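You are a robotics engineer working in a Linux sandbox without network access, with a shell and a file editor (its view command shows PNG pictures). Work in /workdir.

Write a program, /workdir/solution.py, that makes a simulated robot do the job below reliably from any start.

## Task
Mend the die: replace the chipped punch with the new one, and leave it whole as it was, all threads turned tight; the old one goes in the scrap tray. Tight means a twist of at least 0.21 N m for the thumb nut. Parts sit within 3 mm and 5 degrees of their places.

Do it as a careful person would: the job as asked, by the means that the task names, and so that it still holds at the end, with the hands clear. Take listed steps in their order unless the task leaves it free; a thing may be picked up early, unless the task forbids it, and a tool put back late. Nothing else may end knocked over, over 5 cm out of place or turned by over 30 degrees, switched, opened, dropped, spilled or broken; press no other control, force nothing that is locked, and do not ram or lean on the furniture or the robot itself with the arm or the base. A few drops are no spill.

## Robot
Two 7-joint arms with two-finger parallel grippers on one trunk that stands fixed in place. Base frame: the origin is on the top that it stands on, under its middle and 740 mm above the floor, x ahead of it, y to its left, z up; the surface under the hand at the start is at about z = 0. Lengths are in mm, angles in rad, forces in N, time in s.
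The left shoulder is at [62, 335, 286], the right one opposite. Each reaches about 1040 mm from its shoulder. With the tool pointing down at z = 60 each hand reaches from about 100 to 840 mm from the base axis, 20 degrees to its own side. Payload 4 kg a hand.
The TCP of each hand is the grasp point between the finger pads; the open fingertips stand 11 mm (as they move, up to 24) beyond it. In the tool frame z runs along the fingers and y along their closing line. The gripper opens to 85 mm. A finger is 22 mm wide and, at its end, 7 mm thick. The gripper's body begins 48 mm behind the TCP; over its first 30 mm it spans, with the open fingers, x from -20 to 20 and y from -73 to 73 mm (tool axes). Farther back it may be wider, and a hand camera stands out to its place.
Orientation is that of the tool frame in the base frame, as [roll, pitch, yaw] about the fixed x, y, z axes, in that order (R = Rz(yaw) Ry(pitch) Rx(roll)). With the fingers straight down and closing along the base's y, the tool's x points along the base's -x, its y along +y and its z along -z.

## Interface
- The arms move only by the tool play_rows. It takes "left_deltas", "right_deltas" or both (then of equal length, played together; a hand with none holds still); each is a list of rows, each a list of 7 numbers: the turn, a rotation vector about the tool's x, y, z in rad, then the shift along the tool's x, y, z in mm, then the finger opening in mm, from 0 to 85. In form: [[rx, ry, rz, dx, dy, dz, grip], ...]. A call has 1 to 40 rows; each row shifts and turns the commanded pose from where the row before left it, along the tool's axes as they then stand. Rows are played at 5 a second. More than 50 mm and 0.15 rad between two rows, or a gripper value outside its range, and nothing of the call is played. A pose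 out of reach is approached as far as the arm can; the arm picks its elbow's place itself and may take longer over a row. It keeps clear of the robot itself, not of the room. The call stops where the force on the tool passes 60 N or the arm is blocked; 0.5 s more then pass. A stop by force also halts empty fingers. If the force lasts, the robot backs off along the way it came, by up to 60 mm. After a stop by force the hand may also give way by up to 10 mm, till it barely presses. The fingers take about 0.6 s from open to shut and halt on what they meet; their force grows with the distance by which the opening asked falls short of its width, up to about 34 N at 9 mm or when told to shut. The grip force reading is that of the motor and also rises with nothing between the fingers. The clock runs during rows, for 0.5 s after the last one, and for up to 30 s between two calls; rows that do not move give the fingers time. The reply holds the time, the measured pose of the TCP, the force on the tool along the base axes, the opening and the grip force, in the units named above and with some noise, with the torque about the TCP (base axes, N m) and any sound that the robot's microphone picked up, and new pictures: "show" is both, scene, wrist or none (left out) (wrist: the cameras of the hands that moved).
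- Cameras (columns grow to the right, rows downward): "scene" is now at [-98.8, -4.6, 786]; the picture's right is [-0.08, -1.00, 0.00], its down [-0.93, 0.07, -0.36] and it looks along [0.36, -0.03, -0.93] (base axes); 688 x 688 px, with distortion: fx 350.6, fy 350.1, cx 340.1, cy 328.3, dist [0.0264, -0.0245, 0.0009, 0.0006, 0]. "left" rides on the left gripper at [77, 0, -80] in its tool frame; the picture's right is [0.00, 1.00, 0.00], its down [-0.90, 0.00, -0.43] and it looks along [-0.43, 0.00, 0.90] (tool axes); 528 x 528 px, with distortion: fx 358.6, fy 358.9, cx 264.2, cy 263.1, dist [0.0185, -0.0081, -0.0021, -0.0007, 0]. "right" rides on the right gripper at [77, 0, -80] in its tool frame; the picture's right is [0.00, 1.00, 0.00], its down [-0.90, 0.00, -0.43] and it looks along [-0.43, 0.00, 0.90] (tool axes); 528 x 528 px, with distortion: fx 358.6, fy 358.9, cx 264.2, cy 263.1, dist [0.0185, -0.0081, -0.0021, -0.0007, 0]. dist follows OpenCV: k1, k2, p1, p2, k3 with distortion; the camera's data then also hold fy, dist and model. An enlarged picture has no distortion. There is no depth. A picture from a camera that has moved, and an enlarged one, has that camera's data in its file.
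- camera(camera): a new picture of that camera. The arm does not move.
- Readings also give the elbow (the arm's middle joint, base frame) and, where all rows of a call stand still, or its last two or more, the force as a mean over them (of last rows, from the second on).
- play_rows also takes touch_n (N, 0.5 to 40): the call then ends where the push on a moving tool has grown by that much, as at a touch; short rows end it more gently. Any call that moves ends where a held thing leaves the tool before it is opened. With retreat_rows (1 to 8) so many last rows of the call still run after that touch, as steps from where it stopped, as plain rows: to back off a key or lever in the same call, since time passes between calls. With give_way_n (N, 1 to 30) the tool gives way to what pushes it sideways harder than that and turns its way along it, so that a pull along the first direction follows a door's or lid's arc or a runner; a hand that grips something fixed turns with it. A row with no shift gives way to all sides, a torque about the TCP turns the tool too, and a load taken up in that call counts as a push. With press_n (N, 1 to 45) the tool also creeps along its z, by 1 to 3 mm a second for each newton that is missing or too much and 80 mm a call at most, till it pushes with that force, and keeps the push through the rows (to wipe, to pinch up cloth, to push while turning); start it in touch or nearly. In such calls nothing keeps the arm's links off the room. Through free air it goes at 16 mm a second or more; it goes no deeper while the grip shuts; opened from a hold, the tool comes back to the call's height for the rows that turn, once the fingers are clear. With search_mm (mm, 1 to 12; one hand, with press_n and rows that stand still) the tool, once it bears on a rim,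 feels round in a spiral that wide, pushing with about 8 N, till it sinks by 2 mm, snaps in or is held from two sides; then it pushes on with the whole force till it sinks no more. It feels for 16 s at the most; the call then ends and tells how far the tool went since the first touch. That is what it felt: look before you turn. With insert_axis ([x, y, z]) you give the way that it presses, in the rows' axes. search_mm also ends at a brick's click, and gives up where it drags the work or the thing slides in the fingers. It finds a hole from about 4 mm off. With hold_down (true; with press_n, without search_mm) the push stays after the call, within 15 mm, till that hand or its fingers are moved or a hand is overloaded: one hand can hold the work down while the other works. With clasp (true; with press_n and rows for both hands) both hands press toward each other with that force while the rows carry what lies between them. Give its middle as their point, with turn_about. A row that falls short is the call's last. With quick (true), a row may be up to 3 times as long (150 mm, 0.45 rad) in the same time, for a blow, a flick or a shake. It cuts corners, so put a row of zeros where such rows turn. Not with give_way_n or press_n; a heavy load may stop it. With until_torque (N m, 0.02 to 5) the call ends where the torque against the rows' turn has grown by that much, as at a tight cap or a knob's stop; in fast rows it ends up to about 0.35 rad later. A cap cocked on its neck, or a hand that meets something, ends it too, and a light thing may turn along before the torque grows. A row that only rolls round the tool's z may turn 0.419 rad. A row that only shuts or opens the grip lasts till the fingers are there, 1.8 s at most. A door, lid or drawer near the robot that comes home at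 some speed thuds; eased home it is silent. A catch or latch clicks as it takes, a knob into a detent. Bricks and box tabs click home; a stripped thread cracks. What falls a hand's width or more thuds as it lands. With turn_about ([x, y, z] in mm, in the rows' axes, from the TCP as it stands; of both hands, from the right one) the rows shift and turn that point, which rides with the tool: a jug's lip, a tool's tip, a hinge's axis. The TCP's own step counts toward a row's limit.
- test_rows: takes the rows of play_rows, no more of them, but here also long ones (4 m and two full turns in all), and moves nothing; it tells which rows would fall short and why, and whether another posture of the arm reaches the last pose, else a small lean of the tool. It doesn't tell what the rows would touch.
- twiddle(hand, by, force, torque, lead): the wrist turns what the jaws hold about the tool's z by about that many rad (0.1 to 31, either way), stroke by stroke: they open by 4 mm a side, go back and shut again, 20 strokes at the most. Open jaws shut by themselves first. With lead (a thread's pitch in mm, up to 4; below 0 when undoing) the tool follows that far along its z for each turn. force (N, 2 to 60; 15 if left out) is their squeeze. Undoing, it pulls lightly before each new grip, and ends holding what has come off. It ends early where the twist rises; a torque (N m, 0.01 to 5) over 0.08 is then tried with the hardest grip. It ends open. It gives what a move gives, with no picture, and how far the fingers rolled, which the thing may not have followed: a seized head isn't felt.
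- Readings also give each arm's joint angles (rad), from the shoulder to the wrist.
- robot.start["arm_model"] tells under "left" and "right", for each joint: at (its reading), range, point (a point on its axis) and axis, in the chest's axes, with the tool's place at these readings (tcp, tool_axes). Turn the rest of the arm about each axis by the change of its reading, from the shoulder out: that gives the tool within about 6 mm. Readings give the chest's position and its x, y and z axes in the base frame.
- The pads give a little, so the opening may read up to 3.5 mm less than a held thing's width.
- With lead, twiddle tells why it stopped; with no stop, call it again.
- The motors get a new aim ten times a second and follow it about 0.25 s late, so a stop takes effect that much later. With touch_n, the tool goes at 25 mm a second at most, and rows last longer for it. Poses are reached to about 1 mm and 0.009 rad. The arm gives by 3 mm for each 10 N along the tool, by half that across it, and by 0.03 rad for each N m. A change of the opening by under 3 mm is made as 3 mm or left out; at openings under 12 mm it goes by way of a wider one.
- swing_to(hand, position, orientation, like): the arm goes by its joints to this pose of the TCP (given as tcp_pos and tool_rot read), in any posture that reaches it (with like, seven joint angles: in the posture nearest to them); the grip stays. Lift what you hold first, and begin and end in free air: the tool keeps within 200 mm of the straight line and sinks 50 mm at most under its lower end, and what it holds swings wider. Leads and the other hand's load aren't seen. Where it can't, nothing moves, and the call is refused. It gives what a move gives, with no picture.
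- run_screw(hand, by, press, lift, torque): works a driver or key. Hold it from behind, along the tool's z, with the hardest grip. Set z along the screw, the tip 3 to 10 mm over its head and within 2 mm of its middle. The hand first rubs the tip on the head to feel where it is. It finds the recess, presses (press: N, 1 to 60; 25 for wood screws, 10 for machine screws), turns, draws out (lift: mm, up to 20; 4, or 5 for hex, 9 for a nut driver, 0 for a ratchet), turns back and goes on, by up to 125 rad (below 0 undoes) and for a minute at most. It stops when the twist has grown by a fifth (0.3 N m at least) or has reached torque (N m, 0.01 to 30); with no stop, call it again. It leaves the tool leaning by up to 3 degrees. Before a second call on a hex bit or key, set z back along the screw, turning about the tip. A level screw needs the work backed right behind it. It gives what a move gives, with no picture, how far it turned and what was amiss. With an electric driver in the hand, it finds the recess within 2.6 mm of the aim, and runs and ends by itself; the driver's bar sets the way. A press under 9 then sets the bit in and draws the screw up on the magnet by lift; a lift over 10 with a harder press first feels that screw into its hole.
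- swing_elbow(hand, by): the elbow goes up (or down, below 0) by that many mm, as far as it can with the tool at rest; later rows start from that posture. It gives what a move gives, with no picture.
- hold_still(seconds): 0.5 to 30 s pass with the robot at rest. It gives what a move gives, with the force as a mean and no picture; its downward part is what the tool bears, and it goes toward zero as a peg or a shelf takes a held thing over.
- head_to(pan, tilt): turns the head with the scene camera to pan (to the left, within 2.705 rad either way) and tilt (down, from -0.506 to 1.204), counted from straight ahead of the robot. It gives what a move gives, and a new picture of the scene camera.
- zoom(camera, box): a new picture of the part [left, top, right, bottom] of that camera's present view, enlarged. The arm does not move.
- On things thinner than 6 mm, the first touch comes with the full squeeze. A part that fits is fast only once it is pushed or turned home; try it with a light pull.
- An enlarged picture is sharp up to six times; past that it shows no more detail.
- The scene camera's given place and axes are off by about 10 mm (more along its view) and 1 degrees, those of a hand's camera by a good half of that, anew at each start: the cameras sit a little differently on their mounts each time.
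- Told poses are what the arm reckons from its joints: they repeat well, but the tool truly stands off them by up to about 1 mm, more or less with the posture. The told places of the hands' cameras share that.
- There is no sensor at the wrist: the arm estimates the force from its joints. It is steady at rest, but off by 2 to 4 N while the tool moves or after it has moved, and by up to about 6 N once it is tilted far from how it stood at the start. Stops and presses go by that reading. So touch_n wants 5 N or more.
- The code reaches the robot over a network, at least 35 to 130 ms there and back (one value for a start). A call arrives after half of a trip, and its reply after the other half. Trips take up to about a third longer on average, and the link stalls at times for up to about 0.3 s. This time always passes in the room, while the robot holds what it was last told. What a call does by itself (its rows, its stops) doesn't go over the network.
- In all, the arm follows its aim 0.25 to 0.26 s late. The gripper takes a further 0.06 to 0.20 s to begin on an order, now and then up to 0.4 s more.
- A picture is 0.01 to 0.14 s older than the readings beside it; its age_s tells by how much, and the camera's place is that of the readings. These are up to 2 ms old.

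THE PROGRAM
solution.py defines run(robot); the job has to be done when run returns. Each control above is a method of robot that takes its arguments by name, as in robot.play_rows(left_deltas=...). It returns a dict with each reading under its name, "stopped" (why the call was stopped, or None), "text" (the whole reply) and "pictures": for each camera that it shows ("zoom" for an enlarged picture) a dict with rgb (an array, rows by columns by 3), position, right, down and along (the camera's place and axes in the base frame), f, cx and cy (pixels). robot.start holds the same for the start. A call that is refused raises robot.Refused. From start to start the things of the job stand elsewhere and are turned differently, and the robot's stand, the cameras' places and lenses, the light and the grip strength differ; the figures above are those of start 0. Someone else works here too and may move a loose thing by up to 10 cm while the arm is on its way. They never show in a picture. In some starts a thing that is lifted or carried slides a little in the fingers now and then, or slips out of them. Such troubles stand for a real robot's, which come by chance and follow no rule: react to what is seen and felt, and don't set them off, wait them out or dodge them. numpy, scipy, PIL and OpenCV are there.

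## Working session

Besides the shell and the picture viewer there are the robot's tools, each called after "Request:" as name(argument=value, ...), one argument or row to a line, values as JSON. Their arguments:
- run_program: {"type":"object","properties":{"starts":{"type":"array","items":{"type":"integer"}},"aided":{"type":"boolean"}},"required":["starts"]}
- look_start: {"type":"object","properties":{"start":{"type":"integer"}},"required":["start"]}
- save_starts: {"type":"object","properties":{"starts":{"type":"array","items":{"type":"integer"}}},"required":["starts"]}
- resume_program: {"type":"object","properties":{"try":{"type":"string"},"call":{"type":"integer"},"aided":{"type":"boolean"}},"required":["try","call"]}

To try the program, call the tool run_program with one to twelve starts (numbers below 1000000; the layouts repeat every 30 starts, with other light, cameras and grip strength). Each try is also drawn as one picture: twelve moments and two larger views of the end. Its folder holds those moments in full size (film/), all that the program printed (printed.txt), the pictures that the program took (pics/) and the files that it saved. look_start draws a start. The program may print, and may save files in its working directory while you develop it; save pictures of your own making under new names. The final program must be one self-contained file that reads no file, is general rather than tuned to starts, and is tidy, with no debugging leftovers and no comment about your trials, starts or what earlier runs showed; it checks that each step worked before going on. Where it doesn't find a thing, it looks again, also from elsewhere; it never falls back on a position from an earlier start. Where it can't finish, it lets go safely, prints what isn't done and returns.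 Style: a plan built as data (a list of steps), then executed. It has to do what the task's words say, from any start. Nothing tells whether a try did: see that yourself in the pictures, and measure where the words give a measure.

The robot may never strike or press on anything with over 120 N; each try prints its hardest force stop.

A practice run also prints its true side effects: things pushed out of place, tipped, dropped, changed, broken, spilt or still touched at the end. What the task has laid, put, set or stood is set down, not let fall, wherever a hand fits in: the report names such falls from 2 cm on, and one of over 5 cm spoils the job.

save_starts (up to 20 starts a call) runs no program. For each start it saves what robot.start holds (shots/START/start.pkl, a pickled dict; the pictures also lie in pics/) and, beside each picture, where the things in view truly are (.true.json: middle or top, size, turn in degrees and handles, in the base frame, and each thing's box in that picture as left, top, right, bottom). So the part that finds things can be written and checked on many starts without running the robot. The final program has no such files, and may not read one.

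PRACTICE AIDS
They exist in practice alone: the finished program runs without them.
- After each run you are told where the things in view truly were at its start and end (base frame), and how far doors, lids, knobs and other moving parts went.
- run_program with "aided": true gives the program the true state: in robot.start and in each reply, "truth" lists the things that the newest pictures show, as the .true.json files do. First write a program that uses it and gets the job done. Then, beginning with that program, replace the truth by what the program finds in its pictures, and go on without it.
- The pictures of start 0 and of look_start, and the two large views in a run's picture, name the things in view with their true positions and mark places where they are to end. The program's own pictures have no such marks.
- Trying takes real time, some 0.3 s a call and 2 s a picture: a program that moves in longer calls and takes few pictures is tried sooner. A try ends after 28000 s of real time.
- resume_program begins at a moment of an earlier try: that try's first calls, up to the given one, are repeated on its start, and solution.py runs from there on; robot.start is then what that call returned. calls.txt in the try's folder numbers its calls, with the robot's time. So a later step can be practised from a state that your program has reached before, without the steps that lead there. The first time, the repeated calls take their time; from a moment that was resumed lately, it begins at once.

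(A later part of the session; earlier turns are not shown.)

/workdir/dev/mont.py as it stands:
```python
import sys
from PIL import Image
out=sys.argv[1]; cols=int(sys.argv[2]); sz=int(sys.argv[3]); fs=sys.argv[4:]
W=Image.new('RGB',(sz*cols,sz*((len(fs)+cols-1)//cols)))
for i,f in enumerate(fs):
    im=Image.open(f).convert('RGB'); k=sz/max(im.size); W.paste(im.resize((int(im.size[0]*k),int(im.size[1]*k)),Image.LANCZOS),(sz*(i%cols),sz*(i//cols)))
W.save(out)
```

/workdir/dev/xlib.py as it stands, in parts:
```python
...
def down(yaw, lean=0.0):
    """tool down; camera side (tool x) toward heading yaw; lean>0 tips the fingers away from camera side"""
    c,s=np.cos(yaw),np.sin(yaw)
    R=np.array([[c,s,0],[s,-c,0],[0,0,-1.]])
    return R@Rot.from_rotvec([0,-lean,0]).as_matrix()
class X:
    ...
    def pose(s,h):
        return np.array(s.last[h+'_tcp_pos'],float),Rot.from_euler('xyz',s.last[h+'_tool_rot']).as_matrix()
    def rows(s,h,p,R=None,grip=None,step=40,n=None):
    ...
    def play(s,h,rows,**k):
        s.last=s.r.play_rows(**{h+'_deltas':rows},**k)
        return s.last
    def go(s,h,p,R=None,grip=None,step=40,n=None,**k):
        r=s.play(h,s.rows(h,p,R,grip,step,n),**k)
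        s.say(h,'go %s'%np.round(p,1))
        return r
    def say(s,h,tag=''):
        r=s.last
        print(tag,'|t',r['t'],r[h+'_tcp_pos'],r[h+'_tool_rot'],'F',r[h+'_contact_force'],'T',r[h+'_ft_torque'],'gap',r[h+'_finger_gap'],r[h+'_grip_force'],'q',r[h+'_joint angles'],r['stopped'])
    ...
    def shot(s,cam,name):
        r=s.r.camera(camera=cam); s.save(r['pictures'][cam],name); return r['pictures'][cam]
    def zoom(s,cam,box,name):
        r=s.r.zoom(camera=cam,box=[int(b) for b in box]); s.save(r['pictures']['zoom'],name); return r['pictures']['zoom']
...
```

View /workdir/rect0.png

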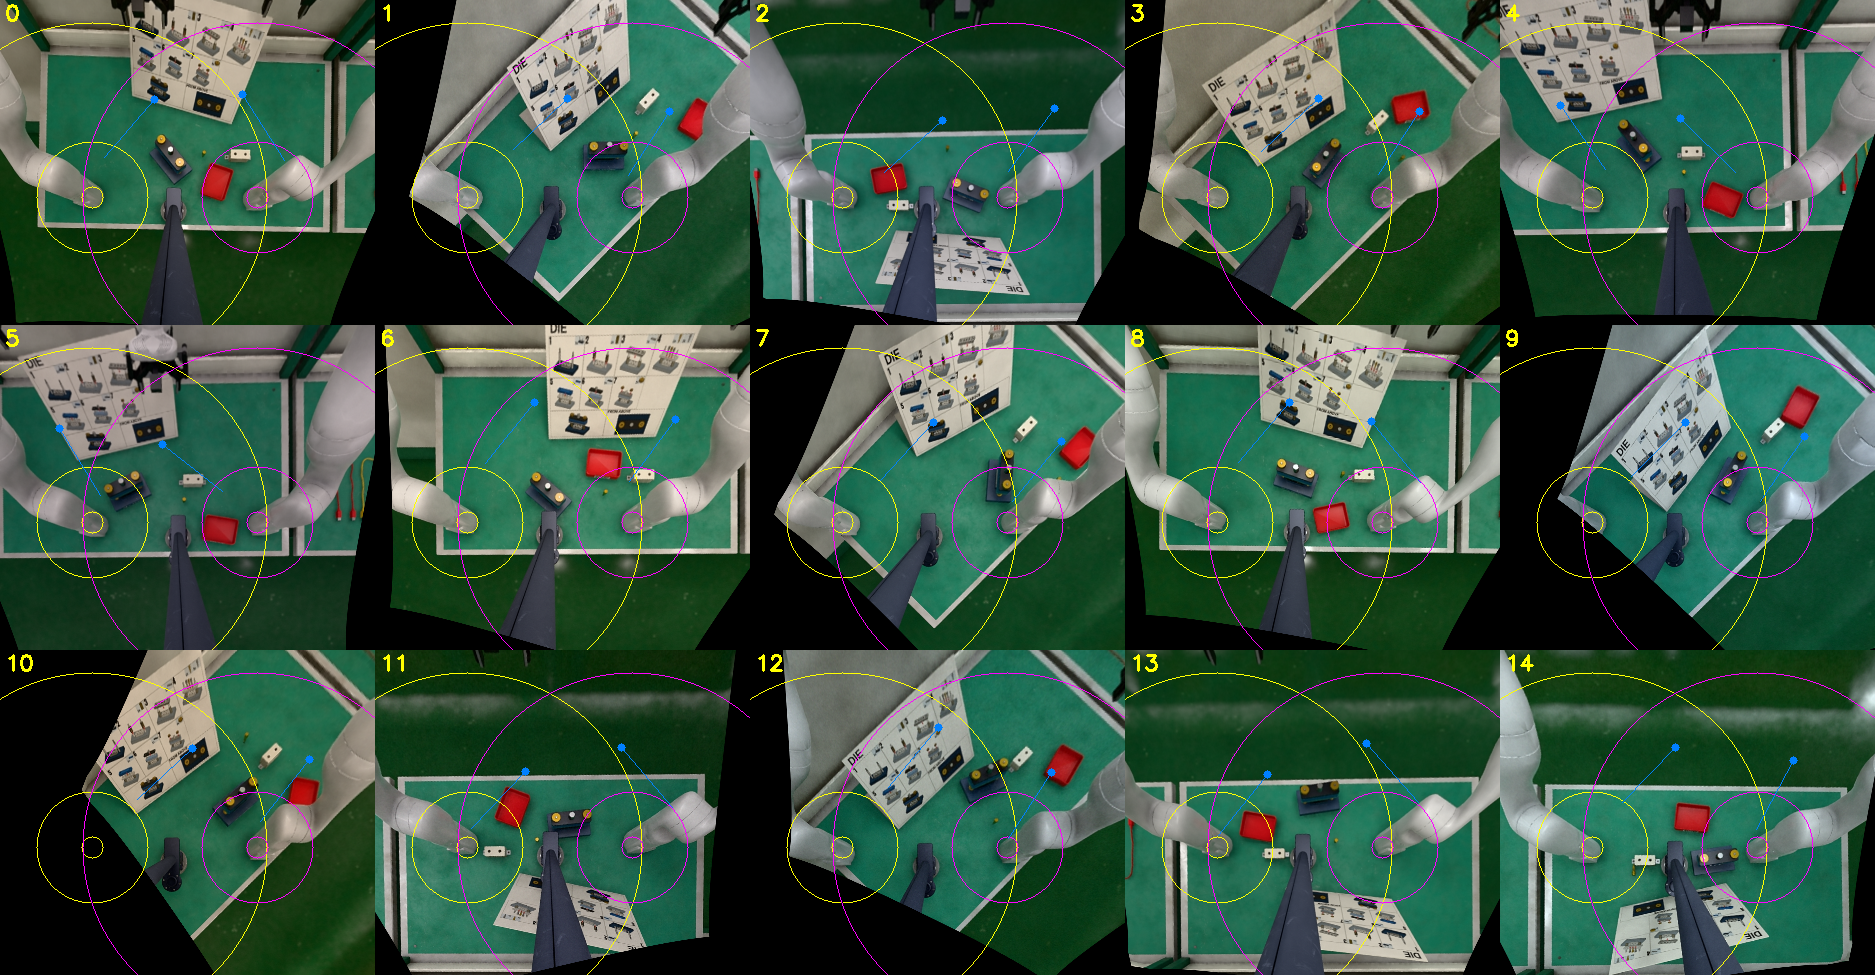

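View /workdir/rect15.png

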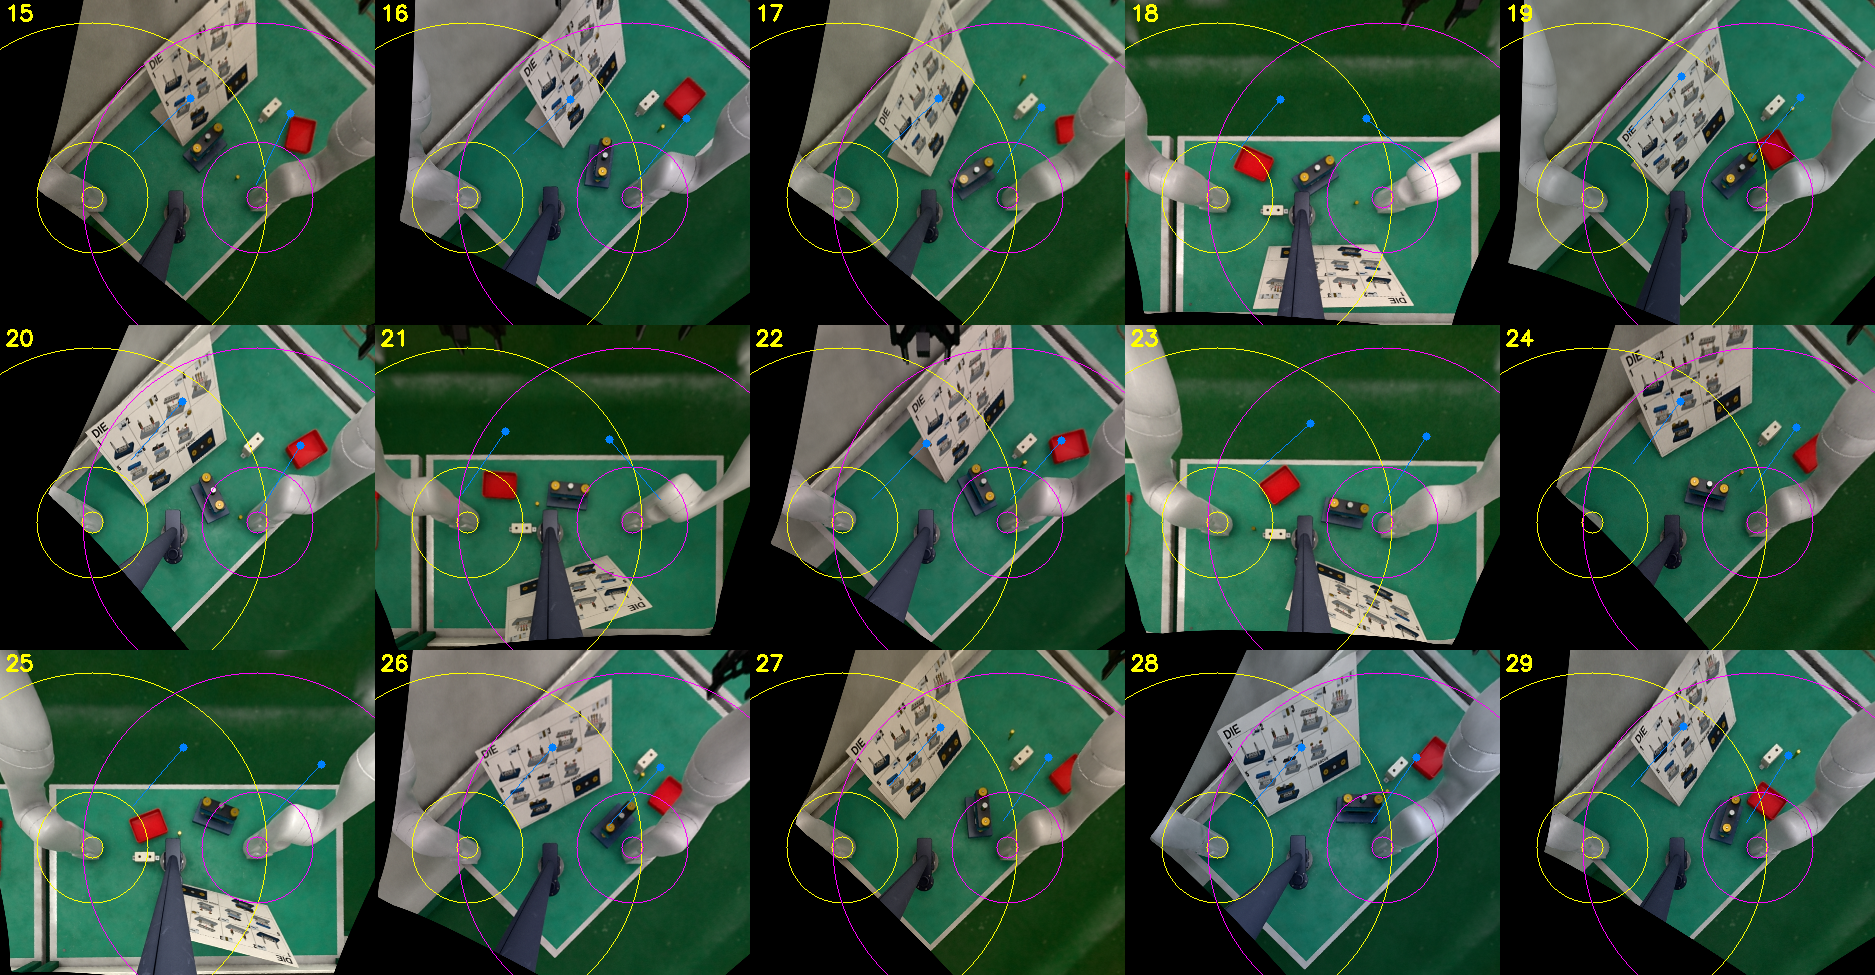

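```bash
cd /workdir; cat > dev/e4.py <<'E'
import time
def run(robot):
    x=X(robot)
    t0=time.time()
    def view(h,P,yaw,lean,dist,name,z=None):
        R=down(yaw,lean); al=R@np.array([-0.43,0,0.9]); cam=np.array(P)-al*dist
        p=cam-R@np.array([77,0,-80])
        x.last=robot.swing_to(hand=h,position=list(p),orientation=list(Rot.from_matrix(R).as_euler('xyz'))); x.say(h,name); pic=x.shot(h,name)
    def test(h,p,R,tag):
        r=robot.test_rows(**{h+'_deltas':x.rows(h,p,R,n=20)})
        print('TEST',tag,p,{k:v for k,v in r.items() if k not in('pictures','truth')},time.time()-t0)
    h='left'
    x.go(h,[300,0,300],down(np.pi)); print(time.time()-t0)
    test(h,[0,0,300],down(np.pi),'a')
    test(h,[14,-97,123],down(-np.pi/2),'b')
    test(h,[60,-330,123],down(np.pi),'c')
    test(h,[60,330,123],down(np.pi),'d')
    test(h,[400,-500,123],down(np.pi),'e')
    x.go('right',[330,-450,330],down(np.pi))
    for h,P,yaw,lean,dist,name in [('left',[0,0,200],0.0,0.9,420,'p1'),('left',[0,0,150],0.8,0.9,330,'p2'),('left',[60,-330,250],1.0,1.0,420,'p3')]:
        try: view(h,P,yaw,lean,dist,name)
        except robot.Refused as e: print('refused',e)
        print(time.time()-t0)
    x.shot('scene','sc')
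E
cat dev/xlib.py dev/e4.py > solution.py
```

```text
(no output)
```

Request:
run_program(
  starts=[13,21,25],
)

```text
start 13: the program ran to its end; ended at 23 s after 14 calls; force stops 0; side effects: none; picture: runs/007_start13/film.png
truly, at the start (base frame, mm): die base middle [231.0, -60.0, 57.0], turned 98.0 degrees; die spring middle [224.0, -9.0, 40.0], turned 98.0 degrees; punch plate middle [231.0, -60.0, 65.0], turned 98.0 degrees; punch middle [66.0, -126.0, 22.0], turned -57.0 degrees; backing plate middle [231.0, -60.0, 79.0], turned 98.0 degrees; shank plate middle [231.0, -60.0, 106.0], turned 98.0 degrees; thumb nut middle [238.0, -112.0, 105.0], turned 98.0 degrees; thumb nut middle [224.0, -9.0, 105.0], turned 98.0 degrees; scrap tray top [129.0, 176.0, 4.0], turned 79.0 degrees
truly, at the end (base frame, mm): die base middle [231.0, -60.0, 57.0], turned 98.0 degrees; punch plate middle [231.0, -60.0, 65.0], turned 98.0 degrees; punch middle [66.0, -126.0, 22.0], turned -57.0 degrees; backing plate middle [231.0, -60.0, 79.0], turned 98.0 degrees; shank plate middle [231.0, -60.0, 106.0], turned 98.0 degrees; thumb nut middle [238.0, -112.0, 105.0], turned 98.0 degrees; thumb nut middle [224.0, -9.0, 105.0], turned 98.0 degrees; scrap tray top [129.0, 176.0, 4.0], turned 79.0 degrees; scrap tray middle [129.0, 176.0, 13.0], turned 79.0 degrees
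xes)", 'left hand would fall short': "row 18, 19, 20 (row 18: the arm would meet the robot's body; short by 9.0 mm and 0.0 rad; no clear posture reaches the last pose from here; it does with the tool turned by [-0.524, 0.0, 0.0] rad about the base axes)"} 2.368931770324707
TEST b [14, -97, 123] {'stopped': None, 'text': 'every row is in reach', 'every row is in reach': ''} 2.472520589828491
TEST c [60, -330, 123] {'stopped': None, 'text': 'left hand would fall short: row 14, 15, 16, 17, 18, 19, 20 (row 14: the arm would meet the other arm; short by 8.0 mm and 0.0 rad; no clear posture reaches the last pose from here)', 'left hand would fall short': 'row 14, 15, 16, 17, 18, 19, 20 (row 14: the arm would meet the other arm; short by 8.0 mm and 0.0 rad; no clear posture reaches the last pose from here)'} 2.802821397781372
TEST d [60, 330, 123] {'stopped': None, 'text': 'left hand would fall short: row 14, 15, 16, 17, 18, 19, 20 (row 14: joint 4 at its end (1 is at the shoulder); short by 8.0 mm and 0.0 rad; no clear posture reaches the last pose from here)', 'left hand would fall short': 'row 14, 15, 16, 17, 18, 19, 20 (row 14: joint 4 at its end (1 is at the shoulder); short by 8.0 mm and 0.0 rad; no clear posture reaches the last pose from here)'} 3.1275241374969482
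TEST e [400, -500, 123] {'stopped': None, 'text': 'left hand would fall short: row 10, 11, 12, 13, 14, 15, 16, 17, 18, 19, 20 (row 10: the arm would meet the other arm; short by 21.0 mm and 0.0 rad; no clear posture reaches the last pose from here)', 'left hand would fall short': 'row 10, 11, 12, 13, 14, 15, 16, 17, 18, 19, 20 (row 10: the arm would meet the other arm; short by 21.0 mm and 0.0 rad; no clear posture reaches the last pose from here)'} 3.5248498916625977
go [ 330 -450  330] |t 5.3 [331.0, -449.9, 330.4] [-3.142, 0.0, 3.14] F [0.5, -0.5, 0.5] T [0.11, 0.0, 0.15] gap 85.2 0.0 q [-1.587, 0.635, -1.918, 1.785, 0.592, 1.597, 2.751] None
p1 |t 15.6 [297.9, 0.8, 304.1] [3.133, 0.897, -0.011] F [-1.3, -0.3, -1.4] T [-0.05, 0.04, -0.3] gap 85.2 0.0 q [0.248, 0.873, -0.799, 1.133, -0.148, 1.871, -1.004] None
15.079102754592896
p2 |t 19.8 [146.9, 151.2, 233.9] [3.137, 0.897, 0.794] F [2.1, 0.2, -0.2] T [-0.17, 0.02, -0.12] gap 85.2 0.1 q [-0.651, 0.33, -0.813, 2.358, -0.531, 1.161, -0.628] None
19.343926668167114
p3 |t 22.4 [226.1, -72.4, 324.0] [3.14, 1.0, 0.997] F [2.2, 0.5, 1.2] T [0.0, 0.05, -0.2] gap 85.2 0.0 q [-0.124, 0.412, -0.874, 1.962, -0.862, 0.97, -1.154] None
22.993762016296387

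start 21: the program ran to its end; ended at 20 s after 14 calls; force stops 0; side effects: none; picture: runs/007_start21/film.png
truly, at the start (base frame, mm): die base middle [150.0, -70.0, 57.0], turned 84.0 degrees; punch plate middle [150.0, -70.0, 65.0], turned 84.0 degrees; punch middle [112.0, 49.0, 22.0], turned -27.0 degrees; backing plate middle [150.0, -70.0, 79.0], turned 84.0 degrees; shank plate middle [150.0, -70.0, 106.0], turned 84.0 degrees; thumb nut middle [145.0, -121.0, 105.0], turned 84.0 degrees; thumb nut middle [155.0, -18.0, 105.0], turned 84.0 degrees; scrap tray top [192.0, 198.0, 4.0], turned 87.0 degrees; scrap tray middle [192.0, 198.0, 13.0], turned 87.0 degrees
truly, at the end (base frame, mm): die base middle [150.0, -70.0, 57.0], turned 84.0 degrees; punch plate middle [150.0, -70.0, 65.0], turned 84.0 degrees; punch middle [112.0, 49.0, 22.0], turned -27.0 degrees; backing plate middle [150.0, -70.0, 79.0], turned 84.0 degrees; shank plate middle [150.0, -70.0, 106.0], turned 84.0 degrees; thumb nut middle [145.0, -121.0, 105.0], turned 84.0 degrees; thumb nut middle [155.0, -18.0, 105.0], turned 84.0 degrees; scrap tray top [192.0, 198.0, 4.0], turned 87.0 degrees; scrap tray middle [192.0, 198.0, 13.0], turned 87.0 degrees
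would fall short': "row 18, 19, 20 (row 18: the arm would meet the robot's body; short by 9.0 mm and 0.0 rad; no clear posture reaches the last pose from here; it does with the tool turned by [-0.524, 0.0, 0.0] rad about the base axes)"} 1.9334917068481445
TEST b [14, -97, 123] {'stopped': None, 'text': 'every row is in reach', 'every row is in reach': ''} 2.037043333053589
TEST c [60, -330, 123] {'stopped': None, 'text': 'left hand would fall short: row 14, 15, 16, 17, 18, 19, 20 (row 14: the arm would meet the other arm; short by 6.0 mm and 0.0 rad; no clear posture reaches the last pose from here)', 'left hand would fall short': 'row 14, 15, 16, 17, 18, 19, 20 (row 14: the arm would meet the other arm; short by 6.0 mm and 0.0 rad; no clear posture reaches the last pose from here)'} 2.3548667430877686
TEST d [60, 330, 123] {'stopped': None, 'text': 'left hand would fall short: row 14, 15, 16, 17, 18, 19, 20 (row 14: joint 4 at its end (1 is at the shoulder); short by 10.0 mm and 0.0 rad; no clear posture reaches the last pose from here)', 'left hand would fall short': 'row 14, 15, 16, 17, 18, 19, 20 (row 14: joint 4 at its end (1 is at the shoulder); short by 10.0 mm and 0.0 rad; no clear posture reaches the last pose from here)'} 2.6301231384277344
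TEST e [400, -500, 123] {'stopped': None, 'text': 'left hand would fall short: row 7, 8, 9, 10, 11, 12, 13, 14, 15, 16, 17, 18, 19, 20 (row 7: the arm would meet the other arm; short by 13.0 mm and 0.0 rad; no clear posture reaches the last pose from here)', 'left hand would fall short': 'row 7, 8, 9, 10, 11, 12, 13, 14, 15, 16, 17, 18, 19, 20 (row 7: the arm would meet the other arm; short by 13.0 mm and 0.0 rad; no clear posture reaches the last pose from here)'} 2.9746291637420654
go [ 330 -450  330] |t 3.9 [329.4, -450.4, 330.3] [3.136, 0.005, 3.138] F [1.0, 2.7, -1.2] T [-0.38, 0.16, 0.11] gap 85.2 0.1 q [-1.6, 0.637, -1.925, 1.789, 0.588, 1.592, 2.756] None
p1 |t 13.2 [297.8, 0.1, 304.4] [-3.138, 0.899, 0.005] F [1.9, 1.7, -1.6] T [0.03, 0.3, 0.48] gap 85.2 0.1 q [0.244, 0.878, -0.812, 1.131, -0.143, 1.873, -1.023] None
13.35244870185852
p2 |t 17.3 [146.3, 151.5, 234.5] [-3.136, 0.901, 0.807] F [2.2, 1.0, -0.4] T [0.28, 0.19, 0.11] gap 85.2 0.0 q [-0.625, 0.321, -0.777, 2.358, -0.538, 1.173, -0.618] None
17.451481342315674
p3 |t 19.7 [225.7, -72.2, 324.1] [-3.14, 0.998, 1.002] F [1.5, 1.8, 0.1] T [-0.03, 0.36, 0.0] gap 85.2 0.2 q [-0.108, 0.4, -0.85, 1.963, -0.876, 0.981, -1.145] None
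20.63067388534546

start 25: the program ran to its end; ended at 21 s after 14 calls; force stops 0; side effects: none; picture: runs/007_start25/film.png
truly, at the start (base frame, mm): die base middle [181.0, -169.0, 57.0], turned 69.0 degrees; punch plate middle [181.0, -169.0, 65.0], turned 69.0 degrees; punch middle [109.0, -26.0, 22.0], turned -57.0 degrees; backing plate middle [181.0, -169.0, 79.0], turned 69.0 degrees; shank plate middle [181.0, -169.0, 106.0], turned 69.0 degrees; thumb nut middle [163.0, -218.0, 105.0], turned 69.0 degrees; thumb nut middle [200.0, -120.0, 105.0], turned 69.0 degrees; scrap tray top [145.0, 96.0, 4.0], turned 111.0 degrees
truly, at the end (base frame, mm): die base middle [181.0, -169.0, 57.0], turned 69.0 degrees; punch plate middle [181.0, -169.0, 65.0], turned 69.0 degrees; punch middle [109.0, -26.0, 22.0], turned -57.0 degrees; backing plate middle [181.0, -169.0, 79.0], turned 69.0 degrees; shank plate middle [181.0, -169.0, 106.0], turned 69.0 degrees; thumb nut middle [163.0, -218.0, 105.0], turned 69.0 degrees; thumb nut middle [200.0, -120.0, 105.0], turned 69.0 degrees; scrap tray top [145.0, 96.0, 4.0], turned 111.0 degrees; scrap tray middle [145.0, 96.0, 13.0], turned 111.0 degrees
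left hand would fall short': "row 18, 19, 20 (row 18: the arm would meet the robot's body; short by 9.0 mm and 0.0 rad; no clear posture reaches the last pose from here; it does with the tool turned by [-0.524, 0.0, 0.0] rad about the base axes)"} 2.213757038116455
TEST b [14, -97, 123] {'stopped': None, 'text': 'every row is in reach', 'every row is in reach': ''} 2.314161777496338
TEST c [60, -330, 123] {'stopped': None, 'text': 'left hand would fall short: row 14, 15, 16, 17, 18, 19, 20 (row 14: the arm would meet the other arm; short by 11.0 mm and 0.0 rad; no clear posture reaches the last pose from here)', 'left hand would fall short': 'row 14, 15, 16, 17, 18, 19, 20 (row 14: the arm would meet the other arm; short by 11.0 mm and 0.0 rad; no clear posture reaches the last pose from here)'} 2.6741039752960205
TEST d [60, 330, 123] {'stopped': None, 'text': 'left hand would fall short: row 14, 15, 16, 17, 18, 19, 20 (row 14: joint 4 at its end (1 is at the shoulder); short by 10.0 mm and 0.0 rad; no clear posture reaches the last pose from here)', 'left hand would fall short': 'row 14, 15, 16, 17, 18, 19, 20 (row 14: joint 4 at its end (1 is at the shoulder); short by 10.0 mm and 0.0 rad; no clear posture reaches the last pose from here)'} 3.0152080059051514
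TEST e [400, -500, 123] {'stopped': None, 'text': 'left hand would fall short: row 13, 14, 15, 16, 17, 18, 19, 20 (row 13: joint 4 at its end (1 is at the shoulder); short by 19.0 mm and 0.0 rad; no clear posture reaches the last pose from here)', 'left hand would fall short': 'row 13, 14, 15, 16, 17, 18, 19, 20 (row 13: joint 4 at its end (1 is at the shoulder); short by 19.0 mm and 0.0 rad; no clear posture reaches the last pose from here)'} 3.4001376628875732
go [ 330 -450  330] |t 3.9 [329.4, -449.5, 330.2] [-3.138, 0.003, -3.141] F [1.3, -1.4, -1.5] T [0.2, 0.04, -0.05] gap 85.2 0.0 q [-0.023, -0.045, 0.379, 1.827, 0.021, 1.353, -2.745] None
p1 |t 14.7 [298.5, -0.1, 304.3] [3.138, 0.902, -0.005] F [-2.2, 0.7, -0.5] T [-0.01, -0.32, -0.18] gap 85.2 0.0 q [0.248, 0.878, -0.805, 1.127, -0.147, 1.874, -1.012] None
13.73664402961731
p2 |t 18.8 [146.5, 151.1, 234.3] [3.142, 0.902, 0.8] F [0.2, 2.9, 0.9] T [0.02, -0.39, 0.07] gap 85.2 0.1 q [-0.651, 0.335, -0.812, 2.358, -0.531, 1.162, -0.63] None
17.833751916885376
p3 |t 21.2 [226.0, -71.8, 324.2] [-3.141, 0.998, 0.996] F [-1.0, 4.7, 0.3] T [-0.21, -0.16, 0.24] gap 85.2 0.0 q [-0.122, 0.41, -0.874, 1.96, -0.86, 0.972, -1.155] None
21.11719799041748
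```

```bash
cd /workdir/runs; ls -la --time-style=full-iso 007*/printed.txt 007*/p1.png; cd 007_start13;  python3 ../../dev/mont.py /workdir/m.png 2 800 p1.png p2.png p3.png sc.png
```

```text
-rw-r--r-- 1 agent agent 386800 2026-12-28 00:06:44.416202981 +0000 007_start13/p1.png
-rw-r--r-- 1 agent agent   2977 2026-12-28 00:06:52.338271256 +0000 007_start13/printed.txt
-rw-r--r-- 1 agent agent 327374 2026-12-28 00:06:42.420202897 +0000 007_start21/p1.png
-rw-r--r-- 1 agent agent   2994 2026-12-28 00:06:49.704476762 +0000 007_start21/printed.txt
-rw-r--r-- 1 agent agent 376221 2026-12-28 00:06:38.232202720 +0000 007_start25/p1.png
-rw-r--r-- 1 agent agent   2993 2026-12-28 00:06:45.616635358 +0000 007_start25/printed.txt
```

View /workdir/m.png

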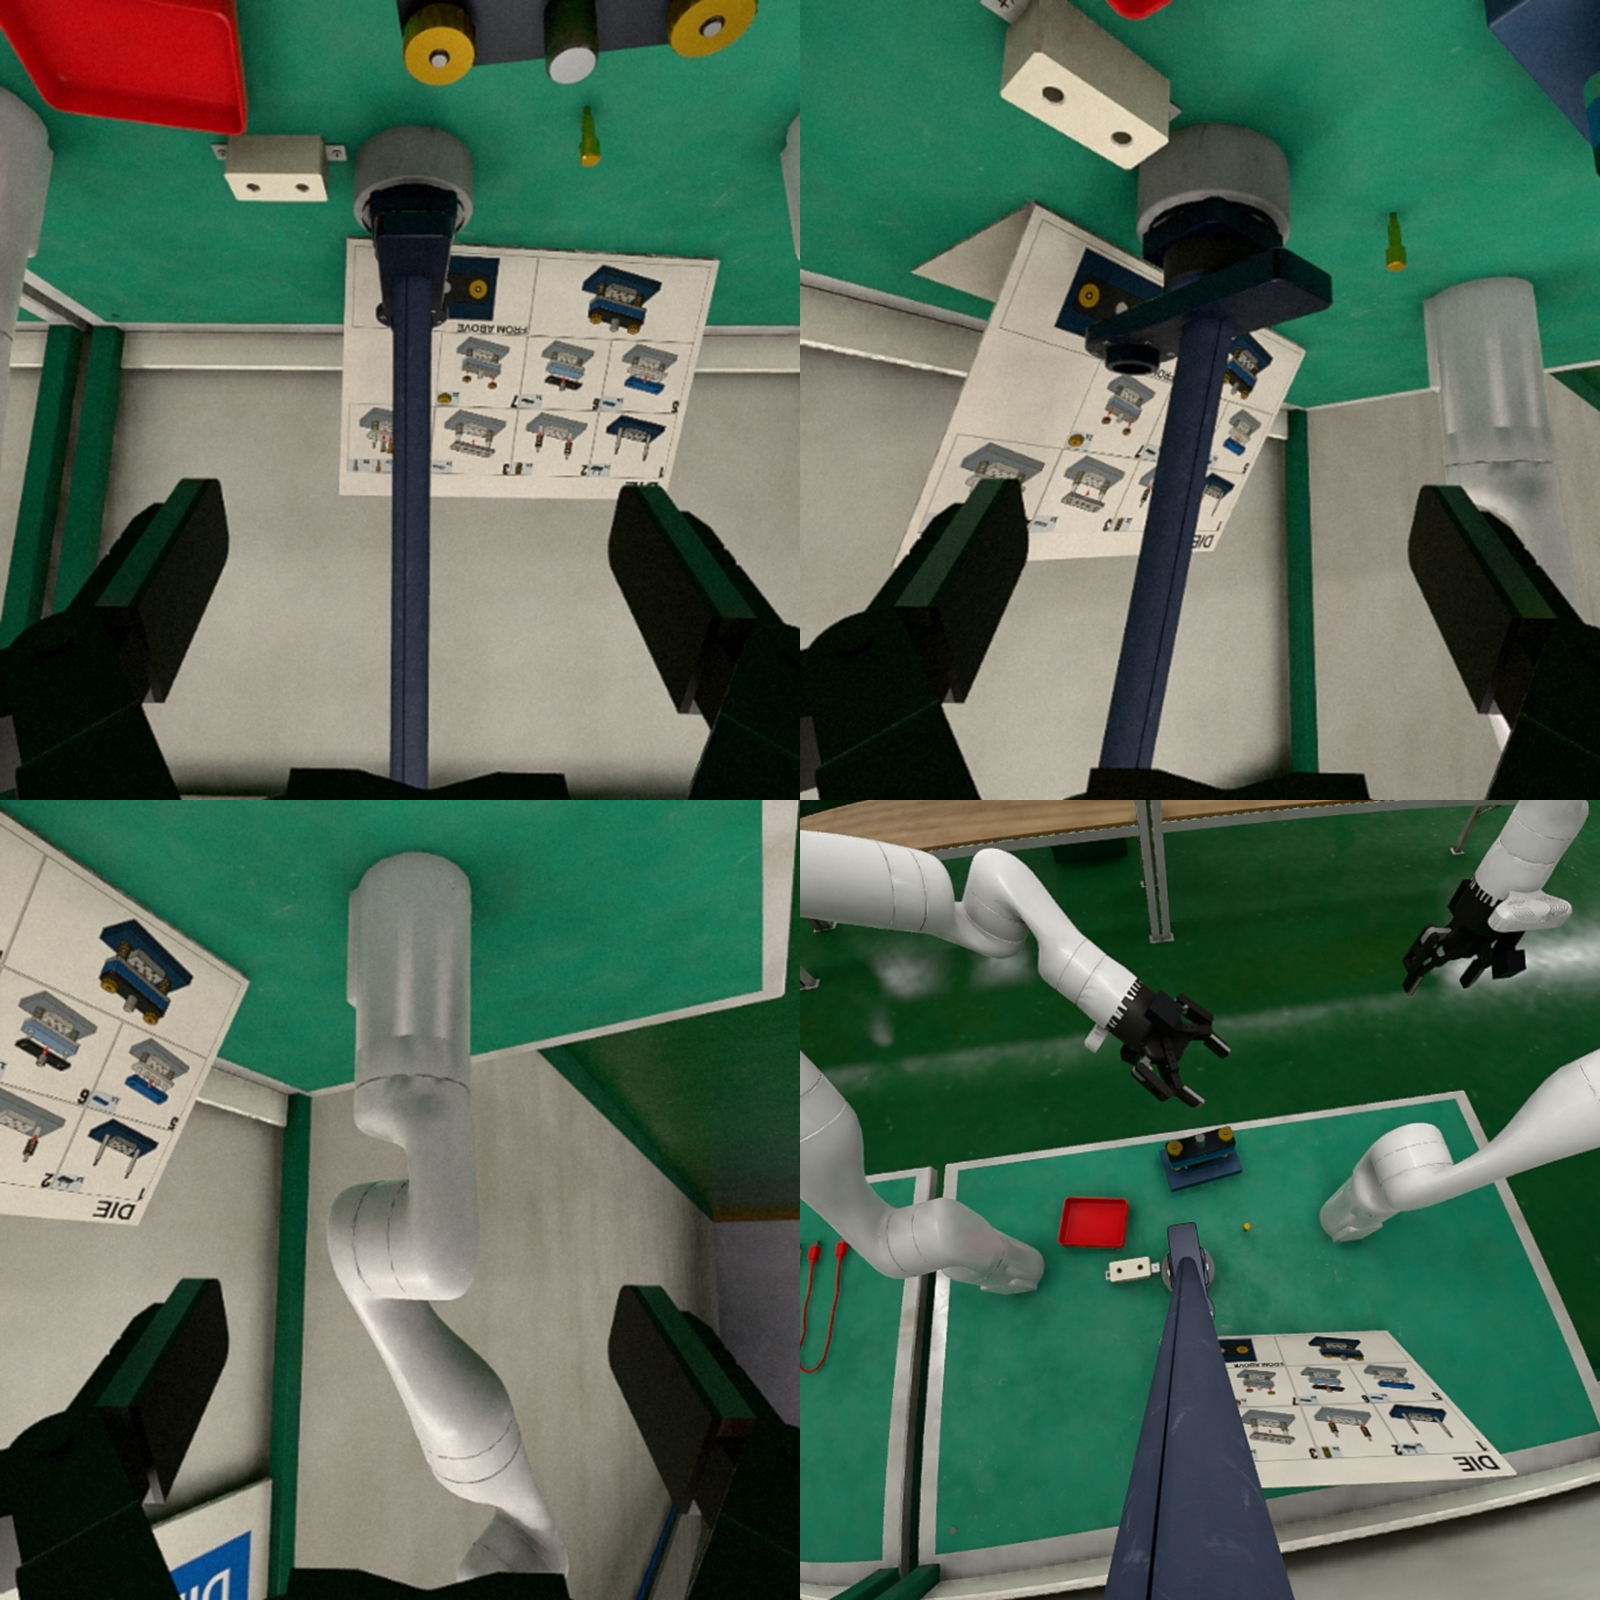

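```bash
cd /workdir; cat > dev/m1.py <<'E'
import pickle, numpy as np, cv2
def ray(pic,u,v):
    K=np.array([[pic['f'],0,pic['cx']],[0,pic.get('fy',pic['f']),pic['cy']],[0,0,1]])
    x,y=cv2.undistortPoints(np.array([[[u,v]]],float),K,np.array(pic.get('dist',np.zeros(5))))[0,0]
    return pic['along']+x*pic['right']+y*pic['down']
def hit(pic,u,v,ax,val):
    d=ray(pic,u,v); return np.round(pic['position']+d*(val-pic['position'][ax])/d[ax],1)
L=lambda n:pickle.load(open(n,'rb'))[0]
if __name__=='__main__':
    p2=L('runs/007_start13/p2.pkl');p1=L('runs/007_start13/p1.pkl');k=0.66
    for n,u,v,y in [('pole0',405,325,0),('pole1',327,768,0),('poleL',303,768,0),('poleR',352,768,0),('br front top far',532,308,-20),('br front bot far',532,275,-20),('br front top near',490,282,20),('br front bot near',485,250,20),('br back',287,345,20),('knob',330,372,0),('foot R',488,165,-32),('foot top R',490,235,-32)]:
        print(n,hit(p2,u*k,v*k,1,y))
    for n,u,v,z in [('brL',375,237,115),('brR',450,237,115),('footfront',414,126,0),('footL',354,190,45),('footR',474,190,45),('leafL',347,239,0),('leafR',719,262,0),('leafTL',340,494,265),('mat back',250,325,0)]:
        print(n,hit(p1,u*k,v*k,2,z))
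    print('strut',hit(p2,112*k,272*k,2,0),hit(p2,232*k,202*k,2,0))
    for n,u,v in [('lip bottom',250,326),('lip',250,343),('liptop',250,368)]: print(n,[hit(p1,u*k,v*k,2,z) for z in (0,20,40,60,80)])
E
python3 dev/m1.py; python3 - <<'E'
import json
for s in (0,1,3,9,19,20):
    print([t for t in json.load(open(f'/workdir/shots/{s}/pics/000_scene.true.json'))['things'] if t['name']=='leaflet'])
print([t for t in json.load(open(f'/workdir/shots/14/pics/000_scene.true.json'))['things'] if t['name']=='punch'])
print([t for t in json.load(open(f'/workdir/shots/1/pics/000_right.true.json'))['things']])
E
```

```text
pole0 [  4.6   0.  102.4]
pole1 [-61.   -0.  361.9]
poleL [-84.4   0.  368.1]
poleR [-38.6   0.  356. ]
br front top far [ 81.3 -20.  107.8]
br front bot far [ 82.6 -20.   88.8]
br front top near [ 82.   20.  106.1]
br front bot near [79.8 20.  88. ]
br back [-93.3  20.   96.7]
knob [-68.6   0.  117.7]
foot R [ 49.  -32.   -3.3]
foot top R [ 48.2 -32.   45.9]
brL [ 95.6  15.4 115. ]
brR [ 94.9 -32.1 115. ]
footfront [ 54.  -11.4   0. ]
footL [41.5 34.4 45. ]
footR [ 40.3 -56.7  45. ]
leafL [-110.    55.7    0. ]
leafR [-169.9 -366.2    0. ]
leafTL [-87.7  55.5 265. ]
mat back [-357.6  225.5    0. ]
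strut [-277.5   85.3   -0. ] [-101.2   65.2    0. ]
lip bottom [array([-361.8,  226.6,    0. ]), array([-309.2,  211.1,   20. ]), array([-256.6,  195.5,   40. ]), array([-204.1,  180. ,   60. ]), array([-151.5,  164.4,   80. ])]
lip [array([-439.2,  247.9,    0. ]), array([-381.4,  230.9,   20. ]), array([-323.5,  213.9,   40. ]), array([-265.7,  196.9,   60. ]), array([-207.8,  179.9,   80. ])]
liptop [array([-583.4,  287.5,    0. ]), array([-515.7,  267.8,   20. ]), array([-448. ,  248.1,   40. ]), array([-380.3,  228.4,   60. ]), array([-312.6,  208.7,   80. ])]
[{'name': 'leaflet', 'centre': [510.0, -52.0, 133.0], 'size': [420.0, 193.0, 265.0], 'yaw': -104.0, 'tilt': 0, 'foot_top_z': [0.0, 265.0], 'box': [254, 120, 447, 269]}]
[{'name': 'leaflet', 'centre': [448.0, -91.0, 133.0], 'size': [420.0, 193.0, 265.0], 'yaw': -49.0, 'tilt': 0, 'foot_top_z': [0.0, 265.0], 'box': [108, 191, 282, 413]}]
[{'name': 'leaflet', 'centre': [373.0, 45.0, 133.0], 'size': [420.0, 193.0, 265.0], 'yaw': -57.0, 'tilt': 0, 'foot_top_z': [0.0, 265.0], 'box': [73, 205, 295, 433]}]
[{'name': 'leaflet', 'centre': [329.0, -11.0, 133.0], 'size': [420.0, 193.0, 265.0], 'yaw': -37.0, 'tilt': 0, 'foot_top_z': [0.0, 265.0], 'box': [73, 276, 245, 531]}]
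[{'name': 'leaflet', 'centre': [302.0, -18.0, 133.0], 'size': [420.0, 193.0, 265.0], 'yaw': -40.0, 'tilt': 0, 'foot_top_z': [0.0, 265.0], 'box': [174, 166, 343, 411]}]
[{'name': 'leaflet', 'centre': [322.0, 19.0, 133.0], 'size': [420.0, 193.0, 265.0], 'yaw': -52.0, 'tilt': 0, 'foot_top_z': [0.0, 265.0], 'box': [3, 274, 230, 529]}]
[{'name': 'punch', 'centre': [-14.0, 156.0, 6.0], 'size': [14.0, 14.0, 44.0], 'yaw': -55.0, 'tilt': 83, 'foot_top_z': [-5.0, 17.0], 'box': [273, 403, 282, 424]}]
[{'name': 'die base', 'centre': [207.0, -202.0, 57.0], 'size': [160.0, 96.0, 114.0], 'yaw': -90.0, 'tilt': 0, 'foot_top_z': [0.0, 115.0]}, {'name': 'punch plate', 'centre': [207.0, -202.0, 65.0], 'size': [136.0, 44.0, 10.0], 'yaw': -90.0, 'tilt': 0, 'foot_top_z': [60.0, 70.0]}, {'name': 'punch', 'centre': [284.0, -321.0, 22.0], 'size': [14.0, 14.0, 44.0], 'yaw': -177.0, 'tilt': 0, 'foot_top_z': [0.0, 44.0], 'box': [439, 9, 476, 34]}, {'name': 'backing plate', 'centre': [207.0, -202.0, 79.0], 'size': [136.0, 44.0, 18.0], 'yaw': -90.0, 'tilt': 0, 'foot_top_z': [70.0, 88.0]}, {'name': 'shank plate', 'centre': [207.0, -202.0, 106.0], 'size': [136.0, 44.0, 36.0], 'yaw': -90.0, 'tilt': 0, 'foot_top_z': [88.0, 124.0]}, {'name': 'thumb nut', 'centre': [207.0, -150.0, 105.0], 'size': [30.0, 30.0, 15.0], 'yaw': -90.0, 'tilt': 0, 'foot_top_z': [98.0, 113.0]}, {'name': 'thumb nut', 'centre': [206.0, -254.0, 105.0], 'size': [30.0, 30.0, 15.0], 'yaw': -90.0, 'tilt': 0, 'foot_top_z': [98.0, 113.0]}, {'name': 'scrap tray', 'top': [344.0, -570.0, 4.0], 'size': [120.0, 90.0], 'yaw': -32.0}, {'name': 'scrap tray', 'centre': [344.0, -570.0, 13.0], 'size': [130.0, 100.0, 26.0], 'yaw': -32.0, 'tilt': 0, 'foot_top_z': [0.0, 26.0], 'box': [82, -5, 242, 191]}, {'name': 'leaflet', 'centre': [448.0, -91.0, 133.0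], 'size': [420.0, 193.0, 265.0], 'yaw': -49.0, 'tilt': 0, 'foot_top_z': [0.0, 265.0], 'box': [406, 185, 531, 427]}]
```

```bash
cd /workdir; cat > dev/e5.py <<'E'
import time
def run(robot):
    x=X(robot); h='right'
    t0=time.time()
    f=robot.start['pictures']['scene']['f']
    var=0 if abs(f-350.6)<0.01 else 1
    print('var',var,f)
    Y=np.radians(-140); R=down(Y); C=np.array([202,14,0.]); ax=np.array([np.cos(Y),np.sin(Y),0])
    Z=np.array([0,0,1.])
    def fine(p,R,**k):
        x.go(h,p,R,**k)
        if np.linalg.norm(x.pose(h)[0]-p)>0.3: x.go(h,p,R)
    def zm(P,half,name):
        p,Rr=x.pose(h); d=Rr.T@(np.array(P)-p)-[77,0,-80]; al=d@[-.43,0,.9]
        u=264+358*d[1]/al; v=263+358*(d@[-.9,0,-.43])/al
        u=np.clip(u,half,528-half);v=np.clip(v,half,528-half)
        x.zoom(h,[u-half,v-half,u+half,v+half],name)
    x.go('left',[400,250,330],down(np.pi))
    x.go(h,C+Z*200,R,grip=60)
    for i in range(2): x.play(h,[[0,0,0,0,0,0,60]]); x.say(h,'zero')
    for d in (0.3,0.3,0.3,-0.3,-0.3,-0.3): x.play(h,[[0,0,0,d,0,0,60]]); x.say(h,'step%.1f'%d)
    x.shot(h,'a0')
    def roll(a,dz,g,step):
        n=int(np.ceil(abs(a)/step)); return [[0,0,a/n,0,0,dz/n,g]]*n
    park=[np.array([330,-130,0.]),np.array([330,-200,0.])]
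    for k,sg in enumerate((1,-1)):
        N=C+sg*52*ax
        fine(N+Z*150,R,grip=42); zm(N+Z*113,70,'n%d_hover'%k)
        q7=x.last[h+'_joint angles'][6]
        x.play(h,roll(-2.85-q7,0,42,.419)); x.say(h,'roll'); x.shot(h,'n%d_a'%k)
        Rs=x.pose(h)[1]; Rs=down(np.arctan2(Rs[1,0],Rs[0,0]))
        fine(N+Z*123.3,Rs); zm(N+Z*113,70,'n%d_low'%k)
        S=5.7; tot=0
        for i in range(9):
            step=.419 if (var==0 or i<1) else (0.8 if k==0 else 1.2)
            rows=[[0,0,0,0,0,0,20]]+roll(-S,-S*1.25/2/np.pi,20,step)
            if step>.42: rows+=[[0,0,0,0,0,0,20]]
            if i<8: rows+=[[0,0,0,0,0,0,37]]+roll(S,0,37,step)
            try: x.play(h,rows,quick=step>.42)
            except robot.Refused as e:
                print('refused',e); var=0
                x.play(h,[[0,0,0,0,0,0,20]]+roll(-S,-S*1.25/2/np.pi,20,.419)+[[0,0,0,0,0,0,37]]+roll(S,0,37,.419))
            x.say(h,'stroke %d %.0f'%(i,time.time()-t0))
        x.grip[h]=20
        zm(N+Z*123,70,'n%d_off'%k)
        p,Rr=x.pose(h)
        x.go(h,p+Z*30,Rr,n=6,touch_n=8); print([t for t in x.last.get('truth',[]) if 'nut' in t['name']])
        zm(N+Z*140,80,'n%d_up'%k)
        x.go(h,park[k]+Z*165,R); x.go(h,park[k]+Z*32,R); x.go(h,park[k]+Z*20,R,n=4,touch_n=6)
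        x.go(h,x.pose(h)[0],R,grip=42,n=1); x.go(h,park[k]+Z*60,R); zm(park[k]+Z*15,70,'n%d_park'%k)
        x.go(h,park[k]+Z*170,R); x.shot(h,'n%d_parkhigh'%k)
E
cat dev/xlib.py dev/e5.py > solution.py; python3 - <<'E'
import pickle
s=pickle.load(open('/workdir/shots/0/start.pkl','rb'))
print(s['arm_model']['right']['axis'][6], s['arm_model']['left']['axis'][6])
E
```

```text
[-0.0003, -0.0007, 1.0] [0.0003, -0.001, -1.0]
```

```bash
cd /workdir; sed -i 's/roll(-2.85-q7,0,42,.419)/roll(2.85+q7,0,42,.419)/' dev/e5.py; cat dev/xlib.py dev/e5.py > solution.py
```

```text
(no output)
```

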